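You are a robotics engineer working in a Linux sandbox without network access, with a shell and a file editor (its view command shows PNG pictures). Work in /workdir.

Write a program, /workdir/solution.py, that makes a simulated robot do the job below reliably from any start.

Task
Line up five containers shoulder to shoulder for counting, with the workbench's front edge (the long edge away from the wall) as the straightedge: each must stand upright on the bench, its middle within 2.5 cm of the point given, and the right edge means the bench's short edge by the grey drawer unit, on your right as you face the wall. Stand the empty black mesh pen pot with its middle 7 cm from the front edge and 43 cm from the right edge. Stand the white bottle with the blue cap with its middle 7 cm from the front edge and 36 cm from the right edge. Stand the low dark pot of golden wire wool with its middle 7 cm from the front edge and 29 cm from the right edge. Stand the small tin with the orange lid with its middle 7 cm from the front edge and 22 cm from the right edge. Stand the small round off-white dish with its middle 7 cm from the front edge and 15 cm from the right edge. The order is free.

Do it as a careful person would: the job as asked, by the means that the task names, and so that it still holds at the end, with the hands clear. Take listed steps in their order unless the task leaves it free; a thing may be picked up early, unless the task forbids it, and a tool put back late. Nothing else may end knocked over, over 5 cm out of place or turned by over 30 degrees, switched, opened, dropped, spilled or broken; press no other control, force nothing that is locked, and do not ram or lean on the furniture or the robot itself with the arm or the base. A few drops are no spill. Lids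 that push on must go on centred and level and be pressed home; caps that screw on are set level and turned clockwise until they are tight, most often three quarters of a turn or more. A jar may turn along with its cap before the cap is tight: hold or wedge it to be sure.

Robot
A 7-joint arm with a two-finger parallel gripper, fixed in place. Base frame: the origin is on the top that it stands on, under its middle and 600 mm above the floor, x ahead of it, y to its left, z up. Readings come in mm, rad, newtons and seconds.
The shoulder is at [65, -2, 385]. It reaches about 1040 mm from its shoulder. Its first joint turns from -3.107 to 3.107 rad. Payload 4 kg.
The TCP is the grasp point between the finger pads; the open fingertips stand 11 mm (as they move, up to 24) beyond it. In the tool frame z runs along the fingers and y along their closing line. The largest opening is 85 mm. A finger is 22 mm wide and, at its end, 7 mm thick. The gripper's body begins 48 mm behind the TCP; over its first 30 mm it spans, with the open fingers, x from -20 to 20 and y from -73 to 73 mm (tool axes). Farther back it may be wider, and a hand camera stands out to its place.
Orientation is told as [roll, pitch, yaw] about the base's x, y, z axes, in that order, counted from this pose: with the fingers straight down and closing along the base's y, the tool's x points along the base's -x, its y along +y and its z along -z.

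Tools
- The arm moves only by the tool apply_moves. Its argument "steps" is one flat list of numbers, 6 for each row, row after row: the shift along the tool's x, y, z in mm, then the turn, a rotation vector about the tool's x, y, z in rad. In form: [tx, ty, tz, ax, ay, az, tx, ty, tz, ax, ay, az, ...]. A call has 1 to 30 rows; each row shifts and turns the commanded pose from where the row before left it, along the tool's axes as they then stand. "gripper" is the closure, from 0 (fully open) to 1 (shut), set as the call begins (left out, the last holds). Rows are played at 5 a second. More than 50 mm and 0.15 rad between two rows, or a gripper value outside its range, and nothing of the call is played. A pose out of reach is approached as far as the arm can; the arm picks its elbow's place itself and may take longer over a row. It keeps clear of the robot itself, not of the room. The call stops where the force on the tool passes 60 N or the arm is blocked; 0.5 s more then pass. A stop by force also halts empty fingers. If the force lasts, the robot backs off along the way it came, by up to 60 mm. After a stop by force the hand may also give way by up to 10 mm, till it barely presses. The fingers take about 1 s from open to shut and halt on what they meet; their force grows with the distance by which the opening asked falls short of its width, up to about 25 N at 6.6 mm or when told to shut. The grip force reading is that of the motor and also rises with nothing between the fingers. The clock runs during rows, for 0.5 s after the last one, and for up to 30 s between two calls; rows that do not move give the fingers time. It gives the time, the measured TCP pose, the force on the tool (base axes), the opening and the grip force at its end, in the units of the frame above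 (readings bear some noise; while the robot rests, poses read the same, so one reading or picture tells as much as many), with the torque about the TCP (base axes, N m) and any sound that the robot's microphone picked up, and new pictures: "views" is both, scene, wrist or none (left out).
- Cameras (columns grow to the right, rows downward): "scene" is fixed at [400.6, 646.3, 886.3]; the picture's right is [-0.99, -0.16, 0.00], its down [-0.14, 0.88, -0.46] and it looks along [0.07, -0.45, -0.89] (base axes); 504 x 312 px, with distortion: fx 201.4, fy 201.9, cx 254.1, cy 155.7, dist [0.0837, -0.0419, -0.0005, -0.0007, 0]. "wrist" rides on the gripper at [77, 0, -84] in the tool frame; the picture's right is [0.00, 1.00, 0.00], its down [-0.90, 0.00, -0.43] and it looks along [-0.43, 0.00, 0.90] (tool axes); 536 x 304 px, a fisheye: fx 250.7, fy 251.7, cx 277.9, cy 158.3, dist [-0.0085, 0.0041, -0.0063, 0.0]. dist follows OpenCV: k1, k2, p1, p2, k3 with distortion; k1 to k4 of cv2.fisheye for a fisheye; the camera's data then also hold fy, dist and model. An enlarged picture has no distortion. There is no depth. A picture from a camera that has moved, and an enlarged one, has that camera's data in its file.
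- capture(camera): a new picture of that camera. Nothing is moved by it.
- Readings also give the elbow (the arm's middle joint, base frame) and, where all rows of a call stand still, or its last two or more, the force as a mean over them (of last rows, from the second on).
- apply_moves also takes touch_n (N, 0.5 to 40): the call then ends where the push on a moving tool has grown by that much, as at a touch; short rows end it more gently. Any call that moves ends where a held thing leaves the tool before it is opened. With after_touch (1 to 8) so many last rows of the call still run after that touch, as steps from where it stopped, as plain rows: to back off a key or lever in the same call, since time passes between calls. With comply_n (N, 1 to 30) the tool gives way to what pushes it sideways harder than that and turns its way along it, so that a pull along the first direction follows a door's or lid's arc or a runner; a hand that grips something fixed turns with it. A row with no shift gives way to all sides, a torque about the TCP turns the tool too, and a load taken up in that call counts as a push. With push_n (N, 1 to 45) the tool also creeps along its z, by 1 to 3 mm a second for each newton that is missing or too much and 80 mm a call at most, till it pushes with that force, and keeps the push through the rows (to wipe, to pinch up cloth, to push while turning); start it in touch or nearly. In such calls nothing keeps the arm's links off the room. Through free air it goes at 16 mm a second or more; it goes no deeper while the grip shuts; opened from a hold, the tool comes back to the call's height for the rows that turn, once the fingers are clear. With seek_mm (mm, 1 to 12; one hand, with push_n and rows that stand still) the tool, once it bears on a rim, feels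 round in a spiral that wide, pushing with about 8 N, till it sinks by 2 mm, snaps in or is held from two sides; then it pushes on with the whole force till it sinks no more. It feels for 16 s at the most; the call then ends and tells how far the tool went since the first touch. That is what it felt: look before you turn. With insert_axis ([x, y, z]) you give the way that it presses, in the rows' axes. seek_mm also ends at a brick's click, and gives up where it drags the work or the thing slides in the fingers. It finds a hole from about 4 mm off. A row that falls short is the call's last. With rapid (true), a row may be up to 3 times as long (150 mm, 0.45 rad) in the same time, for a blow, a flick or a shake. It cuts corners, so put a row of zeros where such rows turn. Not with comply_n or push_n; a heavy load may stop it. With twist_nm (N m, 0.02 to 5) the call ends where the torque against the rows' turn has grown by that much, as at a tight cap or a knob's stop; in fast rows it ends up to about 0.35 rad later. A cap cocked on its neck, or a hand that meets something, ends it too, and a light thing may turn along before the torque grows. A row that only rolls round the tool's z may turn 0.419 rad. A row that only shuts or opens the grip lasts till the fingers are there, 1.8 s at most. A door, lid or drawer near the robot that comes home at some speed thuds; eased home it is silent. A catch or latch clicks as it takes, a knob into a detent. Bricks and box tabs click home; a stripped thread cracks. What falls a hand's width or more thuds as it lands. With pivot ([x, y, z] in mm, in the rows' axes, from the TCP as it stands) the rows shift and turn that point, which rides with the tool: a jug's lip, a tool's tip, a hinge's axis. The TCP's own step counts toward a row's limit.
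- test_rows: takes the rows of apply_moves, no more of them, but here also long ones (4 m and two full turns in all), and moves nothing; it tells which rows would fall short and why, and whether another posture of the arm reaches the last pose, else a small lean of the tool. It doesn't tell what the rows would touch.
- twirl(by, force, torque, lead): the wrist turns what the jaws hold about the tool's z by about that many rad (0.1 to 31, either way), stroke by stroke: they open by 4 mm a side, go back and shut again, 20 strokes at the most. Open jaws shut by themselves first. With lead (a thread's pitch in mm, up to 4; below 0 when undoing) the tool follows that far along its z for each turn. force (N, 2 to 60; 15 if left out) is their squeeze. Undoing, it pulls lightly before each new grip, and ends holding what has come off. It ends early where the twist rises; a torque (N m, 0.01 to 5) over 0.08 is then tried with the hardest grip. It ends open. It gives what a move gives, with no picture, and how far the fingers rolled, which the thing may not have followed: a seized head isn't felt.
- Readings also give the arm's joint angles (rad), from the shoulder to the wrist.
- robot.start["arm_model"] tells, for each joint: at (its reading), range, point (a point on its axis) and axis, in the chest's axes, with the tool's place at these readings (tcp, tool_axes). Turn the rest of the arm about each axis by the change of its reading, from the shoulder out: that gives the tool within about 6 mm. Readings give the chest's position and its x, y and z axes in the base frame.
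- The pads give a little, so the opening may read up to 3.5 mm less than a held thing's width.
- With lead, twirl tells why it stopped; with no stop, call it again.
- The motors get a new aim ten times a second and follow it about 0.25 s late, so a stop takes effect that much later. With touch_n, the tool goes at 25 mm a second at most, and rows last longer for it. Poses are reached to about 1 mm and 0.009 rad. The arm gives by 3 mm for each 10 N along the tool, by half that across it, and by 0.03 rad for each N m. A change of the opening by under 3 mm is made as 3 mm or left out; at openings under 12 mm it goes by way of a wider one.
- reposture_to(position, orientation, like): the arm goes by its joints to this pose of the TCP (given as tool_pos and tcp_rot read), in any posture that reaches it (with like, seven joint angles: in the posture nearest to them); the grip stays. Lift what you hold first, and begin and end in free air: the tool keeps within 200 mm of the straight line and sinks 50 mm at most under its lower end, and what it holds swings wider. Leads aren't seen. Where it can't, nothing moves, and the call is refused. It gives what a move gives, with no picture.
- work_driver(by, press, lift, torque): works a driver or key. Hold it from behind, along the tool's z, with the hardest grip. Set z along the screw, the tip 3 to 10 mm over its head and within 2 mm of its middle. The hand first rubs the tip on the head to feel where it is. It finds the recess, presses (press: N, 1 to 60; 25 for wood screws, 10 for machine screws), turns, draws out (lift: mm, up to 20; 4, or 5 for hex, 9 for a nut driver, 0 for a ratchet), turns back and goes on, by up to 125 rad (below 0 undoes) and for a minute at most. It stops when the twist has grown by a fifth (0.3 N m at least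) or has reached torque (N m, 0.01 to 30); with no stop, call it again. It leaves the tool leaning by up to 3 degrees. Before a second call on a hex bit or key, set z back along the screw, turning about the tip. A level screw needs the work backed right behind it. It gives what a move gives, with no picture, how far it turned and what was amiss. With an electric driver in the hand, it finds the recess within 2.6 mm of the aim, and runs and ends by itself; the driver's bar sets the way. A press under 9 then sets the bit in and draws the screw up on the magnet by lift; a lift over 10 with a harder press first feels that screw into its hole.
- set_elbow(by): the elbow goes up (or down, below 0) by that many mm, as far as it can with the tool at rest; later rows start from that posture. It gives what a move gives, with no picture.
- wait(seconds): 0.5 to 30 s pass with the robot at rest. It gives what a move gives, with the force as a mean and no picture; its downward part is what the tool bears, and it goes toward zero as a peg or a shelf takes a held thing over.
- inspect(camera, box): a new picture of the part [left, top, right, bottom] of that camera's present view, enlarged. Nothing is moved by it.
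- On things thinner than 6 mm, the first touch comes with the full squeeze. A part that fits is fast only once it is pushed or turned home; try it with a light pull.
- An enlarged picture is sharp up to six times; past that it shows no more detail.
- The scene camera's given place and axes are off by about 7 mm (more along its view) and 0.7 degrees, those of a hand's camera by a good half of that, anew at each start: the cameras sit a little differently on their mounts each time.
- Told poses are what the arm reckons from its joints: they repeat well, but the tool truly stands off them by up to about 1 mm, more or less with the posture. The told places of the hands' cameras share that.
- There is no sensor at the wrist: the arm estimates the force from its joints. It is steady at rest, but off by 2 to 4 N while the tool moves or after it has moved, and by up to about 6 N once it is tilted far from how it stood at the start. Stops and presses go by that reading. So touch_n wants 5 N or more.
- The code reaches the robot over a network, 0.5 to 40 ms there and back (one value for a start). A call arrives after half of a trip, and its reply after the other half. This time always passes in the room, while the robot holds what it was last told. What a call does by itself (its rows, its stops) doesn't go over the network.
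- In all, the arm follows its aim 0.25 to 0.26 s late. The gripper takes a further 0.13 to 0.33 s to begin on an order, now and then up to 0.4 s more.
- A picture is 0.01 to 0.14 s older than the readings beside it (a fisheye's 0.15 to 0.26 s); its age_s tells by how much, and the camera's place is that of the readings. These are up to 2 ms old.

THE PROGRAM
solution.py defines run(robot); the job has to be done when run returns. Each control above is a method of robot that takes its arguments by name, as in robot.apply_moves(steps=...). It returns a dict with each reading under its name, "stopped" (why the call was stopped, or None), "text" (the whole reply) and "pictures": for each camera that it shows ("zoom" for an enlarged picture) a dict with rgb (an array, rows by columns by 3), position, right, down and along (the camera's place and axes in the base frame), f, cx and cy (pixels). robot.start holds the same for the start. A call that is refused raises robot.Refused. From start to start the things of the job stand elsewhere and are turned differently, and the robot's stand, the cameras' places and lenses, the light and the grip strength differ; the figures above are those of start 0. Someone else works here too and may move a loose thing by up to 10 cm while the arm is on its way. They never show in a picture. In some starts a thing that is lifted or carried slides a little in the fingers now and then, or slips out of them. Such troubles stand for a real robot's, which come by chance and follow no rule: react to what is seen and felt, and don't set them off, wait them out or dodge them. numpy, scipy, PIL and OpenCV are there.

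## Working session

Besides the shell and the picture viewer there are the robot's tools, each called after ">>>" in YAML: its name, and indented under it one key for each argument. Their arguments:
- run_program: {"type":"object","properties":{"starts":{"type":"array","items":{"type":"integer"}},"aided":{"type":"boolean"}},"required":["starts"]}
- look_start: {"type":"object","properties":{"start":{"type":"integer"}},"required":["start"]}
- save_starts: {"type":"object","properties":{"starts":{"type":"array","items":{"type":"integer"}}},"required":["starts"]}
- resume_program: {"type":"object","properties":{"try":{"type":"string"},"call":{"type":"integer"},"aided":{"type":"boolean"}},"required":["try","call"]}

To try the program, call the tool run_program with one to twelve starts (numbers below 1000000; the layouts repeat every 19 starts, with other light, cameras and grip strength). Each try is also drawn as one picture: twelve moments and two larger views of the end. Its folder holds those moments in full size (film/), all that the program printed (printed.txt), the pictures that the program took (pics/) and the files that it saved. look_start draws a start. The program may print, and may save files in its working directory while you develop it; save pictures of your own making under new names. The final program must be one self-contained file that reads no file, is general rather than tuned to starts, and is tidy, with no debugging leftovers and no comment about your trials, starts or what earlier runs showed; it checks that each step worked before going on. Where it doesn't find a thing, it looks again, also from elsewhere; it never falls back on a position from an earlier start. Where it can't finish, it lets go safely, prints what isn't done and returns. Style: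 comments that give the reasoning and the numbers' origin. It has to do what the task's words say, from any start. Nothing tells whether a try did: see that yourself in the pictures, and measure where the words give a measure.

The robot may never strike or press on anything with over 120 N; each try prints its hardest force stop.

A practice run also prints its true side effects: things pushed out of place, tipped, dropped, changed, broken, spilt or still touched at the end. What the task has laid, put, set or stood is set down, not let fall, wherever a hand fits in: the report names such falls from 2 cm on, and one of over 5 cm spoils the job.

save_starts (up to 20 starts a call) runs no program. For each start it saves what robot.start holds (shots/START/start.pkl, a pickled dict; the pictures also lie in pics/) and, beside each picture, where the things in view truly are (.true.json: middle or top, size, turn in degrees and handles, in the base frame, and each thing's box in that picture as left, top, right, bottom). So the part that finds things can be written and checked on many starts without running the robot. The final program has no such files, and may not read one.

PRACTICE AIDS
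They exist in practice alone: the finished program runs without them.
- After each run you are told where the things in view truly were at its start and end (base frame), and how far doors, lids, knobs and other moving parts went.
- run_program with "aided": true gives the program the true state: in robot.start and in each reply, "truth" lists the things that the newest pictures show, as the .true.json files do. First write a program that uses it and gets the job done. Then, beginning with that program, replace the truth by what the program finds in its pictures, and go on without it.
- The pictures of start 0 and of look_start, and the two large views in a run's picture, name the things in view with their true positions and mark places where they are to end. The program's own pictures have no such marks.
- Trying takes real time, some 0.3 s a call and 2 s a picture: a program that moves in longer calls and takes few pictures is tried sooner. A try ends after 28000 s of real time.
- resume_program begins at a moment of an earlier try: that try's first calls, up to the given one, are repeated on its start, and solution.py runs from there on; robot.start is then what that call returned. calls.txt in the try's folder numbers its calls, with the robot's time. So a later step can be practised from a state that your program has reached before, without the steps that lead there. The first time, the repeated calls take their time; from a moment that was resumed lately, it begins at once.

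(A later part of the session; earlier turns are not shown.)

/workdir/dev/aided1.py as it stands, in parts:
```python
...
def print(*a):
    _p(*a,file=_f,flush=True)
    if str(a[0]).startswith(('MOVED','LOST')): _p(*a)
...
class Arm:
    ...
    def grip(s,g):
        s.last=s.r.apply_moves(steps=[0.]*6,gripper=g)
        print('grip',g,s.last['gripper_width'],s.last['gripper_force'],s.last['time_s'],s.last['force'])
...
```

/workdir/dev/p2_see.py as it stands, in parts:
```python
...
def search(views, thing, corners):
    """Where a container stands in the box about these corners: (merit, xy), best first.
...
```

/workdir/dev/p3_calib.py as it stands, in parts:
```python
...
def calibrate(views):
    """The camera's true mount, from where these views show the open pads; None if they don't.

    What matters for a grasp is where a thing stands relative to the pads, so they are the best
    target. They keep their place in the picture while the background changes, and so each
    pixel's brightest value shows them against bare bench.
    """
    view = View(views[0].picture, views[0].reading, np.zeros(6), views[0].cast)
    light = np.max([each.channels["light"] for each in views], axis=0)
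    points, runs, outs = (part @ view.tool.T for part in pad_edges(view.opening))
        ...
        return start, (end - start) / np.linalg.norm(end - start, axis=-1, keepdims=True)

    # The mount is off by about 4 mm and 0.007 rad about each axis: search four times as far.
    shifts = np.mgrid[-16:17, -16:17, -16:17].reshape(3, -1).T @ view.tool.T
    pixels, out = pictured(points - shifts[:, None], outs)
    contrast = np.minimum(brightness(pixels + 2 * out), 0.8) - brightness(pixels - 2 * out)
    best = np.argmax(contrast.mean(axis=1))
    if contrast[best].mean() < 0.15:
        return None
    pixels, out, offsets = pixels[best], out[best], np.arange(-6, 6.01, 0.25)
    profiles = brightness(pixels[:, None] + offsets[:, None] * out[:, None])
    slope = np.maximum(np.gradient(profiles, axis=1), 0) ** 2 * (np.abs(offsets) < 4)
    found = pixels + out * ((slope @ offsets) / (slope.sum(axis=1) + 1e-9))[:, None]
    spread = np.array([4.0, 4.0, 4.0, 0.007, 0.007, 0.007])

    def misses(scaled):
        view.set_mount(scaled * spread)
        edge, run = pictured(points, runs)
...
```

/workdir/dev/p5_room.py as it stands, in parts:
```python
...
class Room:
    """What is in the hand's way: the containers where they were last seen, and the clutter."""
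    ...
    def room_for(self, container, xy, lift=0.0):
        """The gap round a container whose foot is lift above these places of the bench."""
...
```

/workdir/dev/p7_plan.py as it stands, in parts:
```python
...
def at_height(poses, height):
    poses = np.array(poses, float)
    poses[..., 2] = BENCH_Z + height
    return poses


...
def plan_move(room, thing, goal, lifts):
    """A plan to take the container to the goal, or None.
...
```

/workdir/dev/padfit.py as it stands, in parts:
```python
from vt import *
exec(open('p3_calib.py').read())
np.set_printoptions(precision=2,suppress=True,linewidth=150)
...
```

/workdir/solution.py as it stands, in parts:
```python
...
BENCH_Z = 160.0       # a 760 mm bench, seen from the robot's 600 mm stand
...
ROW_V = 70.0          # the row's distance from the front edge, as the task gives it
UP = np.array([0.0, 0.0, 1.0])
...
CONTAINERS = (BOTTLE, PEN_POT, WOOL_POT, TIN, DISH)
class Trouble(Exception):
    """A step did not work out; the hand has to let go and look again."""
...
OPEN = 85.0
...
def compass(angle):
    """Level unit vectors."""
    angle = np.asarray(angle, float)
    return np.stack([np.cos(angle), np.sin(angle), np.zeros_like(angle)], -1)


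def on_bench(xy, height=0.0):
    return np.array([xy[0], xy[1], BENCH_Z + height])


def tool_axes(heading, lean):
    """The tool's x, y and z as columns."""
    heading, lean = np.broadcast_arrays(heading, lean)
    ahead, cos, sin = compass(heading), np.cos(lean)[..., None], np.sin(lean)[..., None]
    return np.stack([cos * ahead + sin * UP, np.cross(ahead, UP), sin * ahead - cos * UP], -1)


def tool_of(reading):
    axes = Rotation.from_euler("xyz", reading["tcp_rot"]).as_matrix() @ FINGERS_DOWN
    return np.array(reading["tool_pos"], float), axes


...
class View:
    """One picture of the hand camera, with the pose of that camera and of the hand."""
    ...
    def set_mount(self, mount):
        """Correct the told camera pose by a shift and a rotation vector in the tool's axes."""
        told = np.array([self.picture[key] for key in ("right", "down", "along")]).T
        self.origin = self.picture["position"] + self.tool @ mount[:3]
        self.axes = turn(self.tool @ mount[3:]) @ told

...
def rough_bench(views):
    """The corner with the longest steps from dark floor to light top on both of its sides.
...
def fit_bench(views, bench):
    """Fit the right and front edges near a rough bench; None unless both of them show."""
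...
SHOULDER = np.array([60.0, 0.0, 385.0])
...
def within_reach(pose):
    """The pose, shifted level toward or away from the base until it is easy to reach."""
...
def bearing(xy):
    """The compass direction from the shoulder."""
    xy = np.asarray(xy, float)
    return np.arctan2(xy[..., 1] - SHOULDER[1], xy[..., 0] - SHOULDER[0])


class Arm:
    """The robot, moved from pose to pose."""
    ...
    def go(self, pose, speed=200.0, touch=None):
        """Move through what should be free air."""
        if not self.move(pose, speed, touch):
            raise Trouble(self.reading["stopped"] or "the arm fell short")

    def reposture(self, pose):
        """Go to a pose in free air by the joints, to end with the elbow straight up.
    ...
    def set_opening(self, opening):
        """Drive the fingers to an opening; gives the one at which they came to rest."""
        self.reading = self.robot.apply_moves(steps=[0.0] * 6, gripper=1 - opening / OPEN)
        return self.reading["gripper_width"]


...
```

```bash
cd /workdir/dev; cat > p8_job.py <<'EOF'
# ---------------------------------------------------------------------------- doing the job

SURE = 0.55        # the merit of a sighting: look-alikes stay under it, containers well over
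REDO = 12.0        # a container that is off its point by more is moved again
ALLOWED = 21.0     # the task's 25 mm, less what the measurement can be off
MOST_ROUNDS = 45   # five moves, with ample room for fresh looks and second goes
MOST_SURVEYS = 5
# Places (u, v) that together show the reachable part of the bench, and the hand's lean for each.
SURVEY = (((150, 560), 0.25), ((420, 600), 0.6), ((680, 540), 0.8), ((680, 260), 0.8),
          ((430, 130), 0.5), ((170, 160), 0.35))


def viewpoint(xy, lean, swing=0.0, height=230.0):
    """A pose from which the camera sees this place just over the fingertips."""
    heading = bearing(xy) + swing
    camera = tool_axes(heading, lean) @ [77, 0, -84]
    tcp = on_bench(xy, height) - camera * [1, 1, 0]
    # The camera looks 0.44 rad back from the fingers; the place is put 0.1 rad above its axis.
    tcp -= compass(heading) * (height + camera[2]) * np.tan(lean - 0.34)
    return within_reach([*tcp, heading, lean])


def shifted(pose, xy):
    return pose + [xy[0], xy[1], 0, 0, 0]


class Job:
    def __init__(self, robot):
        self.robot, self.arm = robot, Arm(robot)
        self.mount, self.cast = np.zeros(6), None
        self.bench = self.room = None
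        self.places = {}   # where each container was last seen standing
        self.surveys = 0
        self.handling = None  # the container that the fingers may be about

    # ------------------------------------------------------------------------ looking

    def look(self):
        picture = self.robot.capture(camera="wrist")["pictures"]["wrist"]
        return View(picture, self.arm.reading, self.mount, self.cast)

    def travel(self, pose):
        """Take the empty hand up, and over everything to a pose high above the bench."""
        here = self.arm.pose
        if here[2] < BENCH_Z + HOVER - 5:
            self.arm.move(at_height(here, HOVER), speed=60)
        if here[2] < BENCH_Z + OVERHEAD - 5:
            self.arm.move(within_reach(at_height(self.arm.pose, OVERHEAD)))
        if self.arm.reading["gripper_width"] < OPEN - 2:
            self.arm.set_opening(OPEN)
        try:
            self.arm.reposture(within_reach(at_height(pose, max(OVERHEAD, pose[2] - BENCH_Z))))
        except self.robot.Refused:
            self.arm.go(within_reach(at_height(pose, OVERHEAD)))
        self.arm.go(pose)

    def find_bench(self):
        """Look down from high up, all round if need be, until the front right corner shows."""
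        for heading in (0.2, 0.8, -0.4, 1.4, -1.0, 2.0, -1.6):
            self.travel(np.array([*(SHOULDER + 420 * compass(heading))[:2], BENCH_Z + 360,
                                  heading, 0.35]))
            view = self.look()
            self.bench = fit_bench([view], rough_bench([view]))
            if self.bench is not None:
                self.cast = view.cast
                return view
        raise Trouble("the bench's front right corner is not to be seen")

    def survey(self):
        """Look the bench over, each time from other places, and find everything afresh."""
        views = [] if self.bench else [self.find_bench()]
        side = (0, 1, -1, 0.5, -0.5)[self.surveys]
        self.surveys += 1
        for i, (uv, lean) in enumerate(SURVEY):
            pose = viewpoint(self.bench.xy(np.add(uv, 50 * side)), lean, 0.4 * side)
            (self.arm.go if i else self.travel)(pose)
            views.append(self.look())
        if not self.mount.any():
            self.mount = calibrate(views)
            for view in views:
                view.set_mount(self.mount)
            self.bench = fit_bench(views, self.bench) or self.bench
        corners = self.bench.xy([(0, 0), (950, 0), (0, 850), (950, 850)])
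        self.places.clear()
        for thing in CONTAINERS:
            for merit, xy in search(views, thing, corners):
                if SURE / 2 < merit < SURE:
                    self.travel(viewpoint(xy, 0.7, height=200))
                    merit, xy = self.sighting(self.look(), thing, xy, 20)
                if merit >= SURE:
                    self.places[thing] = xy
                    break
        self.room = Room(self.bench, views, self.places)

    @staticmethod
    def sighting(view, thing, xy, span):
        return (search([view], thing, [xy - span, xy + span]) or [(0.0, xy)])[0]

    def refresh(self, view, target=None):
        """Update the containers' places from a view; gives those that it shows.

        Anything may have been moved by 100 mm since it was last seen. A far view overrules an
        earlier measurement only where they differ by more than that view can be off.
        """
        seen = set()
        for thing, old in self.places.items():
            merit, xy = self.sighting(view, thing, old, 130)
            if merit >= SURE:
                seen.add(thing)
                ray = on_bench(xy, thing.height) - view.origin
                error = 0.014 * (ray @ ray) / -ray[2]  # twice the mount's doubt in angle
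                if thing is target or np.linalg.norm(xy - old) > error:
                    self.places[thing] = xy
        return seen

    def find_again(self, thing):
        """Look for a container from two sides; if it doesn't show, it counts as lost."""
        for lean, swing in ((0.6, 0.0), (0.5, 0.5)):
            self.travel(viewpoint(self.places[thing], lean, swing, height=200))
            if thing in self.refresh(self.look(), thing):
                return
        del self.places[thing]

    def measure_close(self, thing):
        """Measure a container that should be at or between the fingers."""
        fit = fit_outline(self.look(), thing, on_bench(self.places[thing]), 6.0)
        if fit.support < 0.45:
            raise Trouble("it is no longer where it stood")
        self.places[thing] = fit.foot[:2]

    def measure_held(self, thing, hang):
        """Where the held container's foot is relative to the TCP, given where it was."""
        if abs(self.arm.reading["gripper_width"] - 2 * thing.radius) > 5:
            raise Trouble("it slipped out of the fingers")
        view = self.look()
        fit = fit_outline(view, thing, view.tcp + view.tool @ hang, 8.0, held=True)
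        # At 0.2 rad even the bottle still rocks back onto its foot when it is let go.
        if fit.support < 0.4 or abs(fit.tip) > 0.2:
            raise Trouble("it has shifted in the fingers")
        return (fit.foot - view.tcp) @ view.tool

    # ------------------------------------------------------------------------ moving one

    def take(self, plan):
        """Close the fingers on the container; False if things no longer stand as planned."""
        thing, stance, arm = plan.thing, plan.take, self.arm
        planned = dict(self.places)

        def following(pose):
            return shifted(pose, self.places[thing] - planned[thing])

        self.travel(within_reach(at_height(stance.hover, OVERHEAD)))
        self.refresh(self.look(), thing)
        for pose in (stance.hover, stance.entry):
            if any(np.linalg.norm(self.places[each] - xy) > 6 for each, xy in planned.items()):
                return False
            self.handling = thing
            if pose is not None:
                pass
        return True
EOF
python - <<'EOF'
s=open('p8_job.py').read()
a=s.index("    def take(self, plan):")
s=s[:a]+'''    def take(self, plan):
        """Close the fingers on the container; False if things no longer stand as planned."""
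        thing, stance, arm = plan.thing, plan.take, self.arm
        planned = dict(self.places)

        def following(pose):
            return shifted(pose, self.places[thing] - planned[thing])

        def as_planned():
            if thing not in self.refresh(self.look(), thing):
                raise Trouble("it is not where it was seen")
            return all(np.linalg.norm(self.places[each] - xy) < 6 for each, xy in planned.items())

        self.travel(within_reach(at_height(stance.hover, OVERHEAD)))
        arm.go(stance.hover, speed=120)
        if not as_planned():
            return False
        if stance.opening < OPEN:
            arm.set_opening(stance.opening)
        arm.go(following(stance.entry), speed=80)
        self.measure_close(thing)
        # A look at each step lets the fingers centre, and stops them if the container is gone.
        for share in (0.7, 0.35, 0.0):
            arm.go(following(stance.grip + share * stance.back), speed=25, touch=8)
            self.measure_close(thing)
        if np.linalg.norm(arm.pose[:2] - self.places[thing]) > 4:
            raise Trouble("it is not between the fingers")
        self.holding = True
        if abs(arm.set_opening(0) - 2 * thing.radius) > 5:
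            raise Trouble("the fingers did not close on it")
        return True

    def carry(self, plan):
        """Take the held container along its route; gives how far it hangs below the TCP."""
        thing, arm = plan.thing, self.arm
        position, axes = tool_of(arm.reading)
        hang = (on_bench(self.places[thing]) - position) @ axes
        grip_height = plan.take.grip[2] - BENCH_Z

        def go_with_foot(pose, speed):
            """Move so that the container, however it sits by now, is where the plan has it."""
            nonlocal hang
            slide = tool_axes(*pose[3:]) @ hang + grip_height * UP
            if np.linalg.norm(slide) > 12:
                raise Trouble("it has slid too far in the fingers")
            try:
                arm.go(pose - [*slide, 0, 0], speed)
            finally:
                self.places[thing] = arm.pose[:2]
            hang = self.measure_held(thing, hang)

        go_with_foot(np.r_[self.places[thing], plan.route[0, 2:]], 30)
        for start, end in zip(plan.route, plan.route[1:]):
            # A slide is seen only in a picture, so one is taken every 120 mm.
            for pose in np.linspace(start, end, int(np.linalg.norm(end - start) / 120) + 2)[1:]:
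                go_with_foot(pose, 70)
        go_with_foot(at_height(plan.route[-1], grip_height + 10), 30)
        return -(tool_axes(*plan.route[-1, 3:]) @ hang)[2]

    def put(self, plan, depth):
        """Lower the container until the bench bears it, let go and draw back."""
        thing, stance, arm = plan.thing, plan.put, self.arm
        # 6 N is just above the force reading's drift; 6 mm too deep would press with 20 N.
        arm.move(at_height(arm.pose, depth - 6), speed=8, touch=6)
        if arm.pose[2] - BENCH_Z - depth > 6:
            raise Trouble("it met something above the bench")
        arm.set_opening(stance.opening)
        self.holding = False
        self.places[thing] = stance.grip[:2]
        arm.go(arm.pose + stance.back, speed=40)
        arm.go(at_height(arm.pose, HOVER), speed=100)
        if thing not in self.refresh(self.look(), thing):
            raise Trouble("it does not show where it was set down")

    def let_go(self, thing):
        """Set down what the fingers may still hold, and open them just enough to rise."""
        if self.holding and self.arm.reading["gripper_width"] > 10:
            self.arm.move(at_height(self.arm.pose, thing.grips[0] - 6), speed=12, touch=6)
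        if self.holding:
            self.arm.set_opening(min(2 * thing.radius + 14, OPEN))
        self.holding = False

    def move(self, plan):
        try:
            if self.take(plan):
                self.put(plan, self.carry(plan))
        except (Trouble, self.robot.Refused) as trouble:
            print(f"The {plan.thing.name}: {trouble}. Looking again.")
            self.let_go(plan.thing)
            self.find_again(plan.thing)

    # ------------------------------------------------------------------------ the whole row

    def miss(self, thing):
        """How far a container stands from its point."""
        if thing not in self.places:
            return np.inf
        return np.linalg.norm(self.bench.uv(self.places[thing]) - (thing.row_u, ROW_V))

    def goal(self, thing):
        """Its point, or up to 6 mm beside it where a neighbour stands closer than it should."""
        offsets = np.mgrid[-6:7, -2:3].reshape(2, -1).T
        places = self.bench.xy(offsets + (thing.row_u, ROW_V))
        cramped = np.maximum(6 - self.room.room_for(thing, places), 0)
        return places[np.argmin(np.linalg.norm(offsets, axis=1) + 2 * cramped)]

    def next_plan(self, pending):
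        """The first pending container that can be carried low, else a move that makes room."""
        for thing in pending:
            plan = plan_move(self.room, thing, self.goal(thing), LIFTS[:2])
            if plan:
                return plan
        for thing in pending:
            plan = self.make_room(thing)
            if plan:
                return plan
        for thing in pending:
            plan = plan_move(self.room, thing, self.goal(thing), LIFTS[2:])
            if plan:
                return plan
        return None

    def make_room(self, thing):
        """A plan that parks this or a nearby container, such that this one can then be moved."""
        spots = self.bench.xy(np.mgrid[100:800:30, ROW_V + 110:600:30].reshape(2, -1).T)
        ends = np.array([self.places[thing], self.bench.xy((thing.row_u, ROW_V))])
        for other, xy in list(self.places.items()):
            if np.linalg.norm(ends - xy, axis=1).min() > 150:
                continue
            # Any lean reaches 550 to 750 mm from the shoulder, and the open hand needs 35 mm.
            away = np.linalg.norm(spots[:, None] - [xy, SHOULDER[:2]], axis=-1)
            costs = (away[:, 0] + 3 * np.maximum(np.abs(away[:, 1] - 650) - 100, 0)
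                     + 10 * np.maximum(35 - self.room.room_for(other, spots), 0)
                     + 1e4 * (np.linalg.norm(spots[:, None] - ends, axis=-1).min(axis=1) < 120))
            spot = spots[np.argmin(costs)]
            self.places[other] = spot
            helps = plan_move(self.room, thing, self.goal(thing), LIFTS[:2])
            self.places[other] = xy
            plan = helps and plan_move(self.room, other, spot, LIFTS[:2])
            if plan:
                return plan
        return None

    def check_row(self):
        """Measure the whole row from above, and singly what that view doesn't show."""
        middle = self.bench.xy((np.mean([thing.row_u for thing in CONTAINERS]), ROW_V))
        self.travel(viewpoint(middle, 0.45, -0.5))
        seen = self.refresh(self.look())
        for thing in [thing for thing in self.places if thing not in seen]:
            self.find_again(thing)

    def work(self):
        self.survey()
        for _ in range(MOST_ROUNDS):
            # A container that isn't accounted for could be in the way of any move.
            if len(self.places) < len(CONTAINERS) and self.surveys < MOST_SURVEYS:
                self.survey()
                continue
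            pending = [thing for thing in CONTAINERS if REDO < self.miss(thing) < np.inf]
            plan = self.next_plan(pending)
            if plan:
                self.move(plan)
                continue
            before = [self.miss(thing) > REDO for thing in CONTAINERS]
            self.check_row()
            if before != [self.miss(thing) > REDO for thing in CONTAINERS]:
                continue
            if max(map(self.miss, CONTAINERS)) < ALLOWED or self.surveys == MOST_SURVEYS:
                return
            self.survey()


def run(robot):
    job = Job(robot)
    try:
        job.work()
    except (Trouble, robot.Refused) as trouble:
        print(f"Stopped: {trouble}.")
    for thing in CONTAINERS:
        miss = job.miss(thing)
        if miss < ALLOWED:
            print(f"The {thing.name} stands {miss:.0f} mm from its point.")
        elif miss < np.inf:
            print(f"Not done: the {thing.name} stands {miss:.0f} mm from its point.")
        else:
            print(f"Not done: the {thing.name} was not found standing upright.")
'''
s=s.replace("        self.handling = None  # the container that the fingers may be about\n","        self.holding = False\n")
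open('p8_job.py','w').write(s)
s=open('p3_calib.py').read()
s=s.replace("from where these views show the open pads; None if they don't.","from where these views show the open pads; else all zeros.").replace("        return None\n","        return np.zeros(6)\n")
open('p3_calib.py','w').write(s)
EOF
cat > tail.py <<'EOF'


# ======== dev logging ========
import pickle as _pk, time as _tm, traceback as _tb
_f=open('dbg.txt','w');_log=[];_J=[None];_T={}
_N={'pen pot':'pen pot','bottle':'alcohol bottle','wool pot':'tip cleaner pot','tin':'sealed tin of flux','dish':'alcohol dish'}
np.set_printoptions(precision=1,suppress=True,linewidth=200)
def _d(*a): print(*a,file=_f,flush=True)
def _tr(name):
    t=_T.get(_N[name]);return None if t is None else np.array([*t['centre'][:2],t['foot_top_z'][0]],float)
def _tilt(name):
    t=_T.get(_N[name]);return None if t is None else t['tilt']
class _Proxy:
    def __init__(s,r): s._r=r;s.start=r.start;s.Refused=r.Refused;s.n=0
    def __getattr__(s,k):
        f=getattr(s._r,k)
        def g(**kw):
            r=f(**kw);s.n+=1
            for t in r.get('truth') or []:
                o=_T.get(t['name'])
                if o and np.linalg.norm(np.subtract(o['centre'],t['centre']))>4 and not (_J[0].holding and t['name'] in list(_N.values())+['lid','brass wool']): _d('   TRUTH MOVED',t['name'],o['centre'],t['centre'],t.get('tilt'),'tcp',_J[0].arm.pose[:3])
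                _T[t['name']]=t
            if k!='capture' and r.get('stopped'): _d('   stop#',s.n,r['time_s'],r['stopped'][:110],r['force'],'z',r['tool_pos'][2]-160,'w',r['gripper_width'])
            return r
        return g
def _wrap(cls,name,after):
    f=getattr(cls,name)
    def g(self,*a,**k):
        try: r=f(self,*a,**k)
        except Trouble as e: _d('  !',name,e);raise
        after(self,r,*a,**k);return r
    setattr(cls,name,g)
def _look(j,v):
    import sys
    _log.append(dict(tag=sys._getframe(2).f_code.co_name,name=None,pic=v.picture,truth=list(_T.values()),pose=(v.tcp,v.tool),width=v.opening,mount=j.mount,n=j.robot.n))
_wrap(Job,'look',_look)
def _er(j,t):
    x=_tr(t.name);return j.bench.uv(j.places[t]) if x is None else j.places[t]-x[:2]
_wrap(Job,'survey',lambda j,r:_d('survey',j.mount[:3],j.bench.corner,np.degrees(j.bench.heading).round(1),{t.name:_er(j,t) for t in j.places}))
def _plan(j,p,pend):
    if not p: return _d('noplan',[t.name for t in pend])
    f=lambda s:f'sw {np.degrees(s.grip[3]-bearing(s.grip[:2])):.0f} back {np.hypot(*s.back[:2]):.0f}/{s.back[2]:.0f} op {s.opening:.0f} m {s.merit:.1f}'
    _d(f'PLAN #{j.robot.n} t={j.arm.reading["time_s"]:.0f} {p.thing.name} lean {np.degrees(p.take.grip[4]):.0f} h {p.take.grip[2]-160:.0f} | {f(p.take)} | {f(p.put)} | lift {p.route[0,2]-p.take.grip[2]:.0f} {j.bench.uv(p.route[:,:2]).round().astype(int).tolist()}')
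_wrap(Job,'next_plan',_plan)
_fo=fit_outline;_last=[None]
def fit_outline(*a,**k):
    _last[0]=_fo(*a,**k);return _last[0]
_wrap(Job,'measure_close',lambda j,r,t:_d('   close',_er(j,t),'rel',j.places[t]-j.arm.pose[:2],f'{_last[0].support:.2f} {_last[0].visible:.2f}'))
def _held(j,r,t,h):
    f=_last[0];x=_tr(t.name);p,R=tool_of(j.arm.reading);H=tool_axes(j.arm.pose[3],0.)*[1,1,-1]
    _d('   held',(f.foot-p)@H,'true',None if x is None else (x-p)@H,f'tip {np.degrees(f.tip):.1f}/{_tilt(t.name)} {f.support:.2f} {f.visible:.2f} w',j.arm.reading['gripper_width'],np.array(j.arm.reading['joint angles']))
_wrap(Job,'measure_held',_held)
_wrap(Job,'take',lambda j,r,p:_d('  take',r,j.arm.reading['gripper_width'],j.arm.reading['gripper_force']))
_wrap(Job,'put',lambda j,r,p,d:_d('  put depth',round(d,1),'miss',round(j.miss(p.thing),1),_er(j,p.thing)))
_wrap(Job,'find_again',lambda j,r,t:_d('  find_again',t.name,_er(j,t) if t in j.places else 'LOST'))
_wrap(Job,'check_row',lambda j,r:_d('check_row',{t.name:round(float(j.miss(t)),1) for t in CONTAINERS}))
for _n in ('carry','travel'): _wrap(Job,_n,lambda *a,**k:None)
_wrap(Job,'__init__',lambda j,r,rb:_J.__setitem__(0,j))
_run=run
def run(robot):
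    try: _run(_Proxy(robot))
    except Exception: _d(_tb.format_exc());raise
    finally: _d('cpu',_tm.process_time());_pk.dump(_log,open('log.pkl','wb'))
EOF
cat > build.sh <<'EOF'
cd /workdir/dev
cat p[0-9]_*.py > final.py
if [ "$1" = dev ]; then cat final.py tail.py > ../solution.py; else cp final.py ../solution.py; fi
python -m py_compile ../solution.py; wc -l final.py
EOF
sh build.sh dev
```

```text
1242 final.py
```

>>> run_program:
  starts: [0]
  aided: true

```text
start 0: the program ran to its end; ended at 392 s after 270 calls; force stops 0; side effects: none; picture: runs/008_start0/film.png
truly, at the start (base frame, mm): pen pot middle [747.0, 389.0, 209.0], turned -9.0 degrees; workbench middle [1100.0, 120.0, -220.0], turned 180.0 degrees; alcohol bottle middle [386.0, 518.0, 215.0], turned 0.0 degrees; tip cleaner pot middle [650.0, 420.0, 175.0], turned 180.0 degrees; sealed tin of flux middle [832.0, 240.0, 179.0], turned -88.0 degrees; alcohol dish middle [922.0, 221.0, 173.0], turned -160.0 degrees; lid middle [386.0, 518.0, 266.0], turned 0.0 degrees; iron cord middle [329.0, 151.0, 166.0]; soldering iron middle [415.0, 165.0, 194.0], turned -90.0 degrees; tube of solder wire middle [495.0, 242.0, 169.0], turned -90.0 degrees; iron rest middle [415.0, 155.0, 182.0], turned -90.0 degrees
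truly, at the end (base frame, mm): pen pot middle [681.0, 552.0, 209.0], turned 3.0 degrees; workbench middle [1100.0, 120.0, -220.0], turned 180.0 degrees; alcohol bottle middle [611.0, 554.0, 215.0], turned -45.0 degrees; tip cleaner pot middle [539.0, 548.0, 175.0], turned -174.0 degrees; sealed tin of flux middle [471.0, 553.0, 179.0], turned -88.0 degrees; alcohol dish middle [402.0, 552.0, 173.0], turned -161.0 degrees; lid middle [611.0, 554.0, 266.0], turned -45.0 degrees; brass wool middle [537.0, 546.0, 178.0], turned -157.0 degrees; tube of solder wire middle [495.0, 242.0, 169.0], turned -90.0 degrees; steel holder plate middle [650.0, 240.0, 162.0], turned 180.0 degrees; soldering iron middle [415.0, 165.0, 194.0], turned -90.0 degrees; iron rest middle [415.0, 155.0, 182.0], turned -90.0 degrees
truly, parts that move: fan rotor turns from 0 (shut) to 360 (open) degrees: -0 at the start, -0 to -0 on the way, -0 at the end; heat dial turns from -60 (shut) to 60 (open) degrees: -60 at the start, -60 to -60 on the way, -60 at the end; station power switch turns from -12 (shut) to 12 (open) degrees: -12 at the start, -12 to -12 on the way, -12 at the end; tweezers leaf turns from 0 (shut) to 4 (open) degrees: -0 at the start, -0 to -0 on the way, -0 at the end; fan switch turns from -12 (shut) to 12 (open) degrees: -12 at the start, -12 to -12 on the way, -12 at the end; tablet home key slides from 0 (shut) to 1 (open) mm: -0 at the start, -0 to -0 on the way, -0 at the end
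The dish: it has slid too far in the fingers. Looking again.
The dish: it has slid too far in the fingers. Looking again.
The pen pot stands 2 mm from its point.
The bottle stands 2 mm from its point.
The wool pot stands 3 mm from its point.
The tin stands 2 mm from its point.
The dish stands 1 mm from its point.
```

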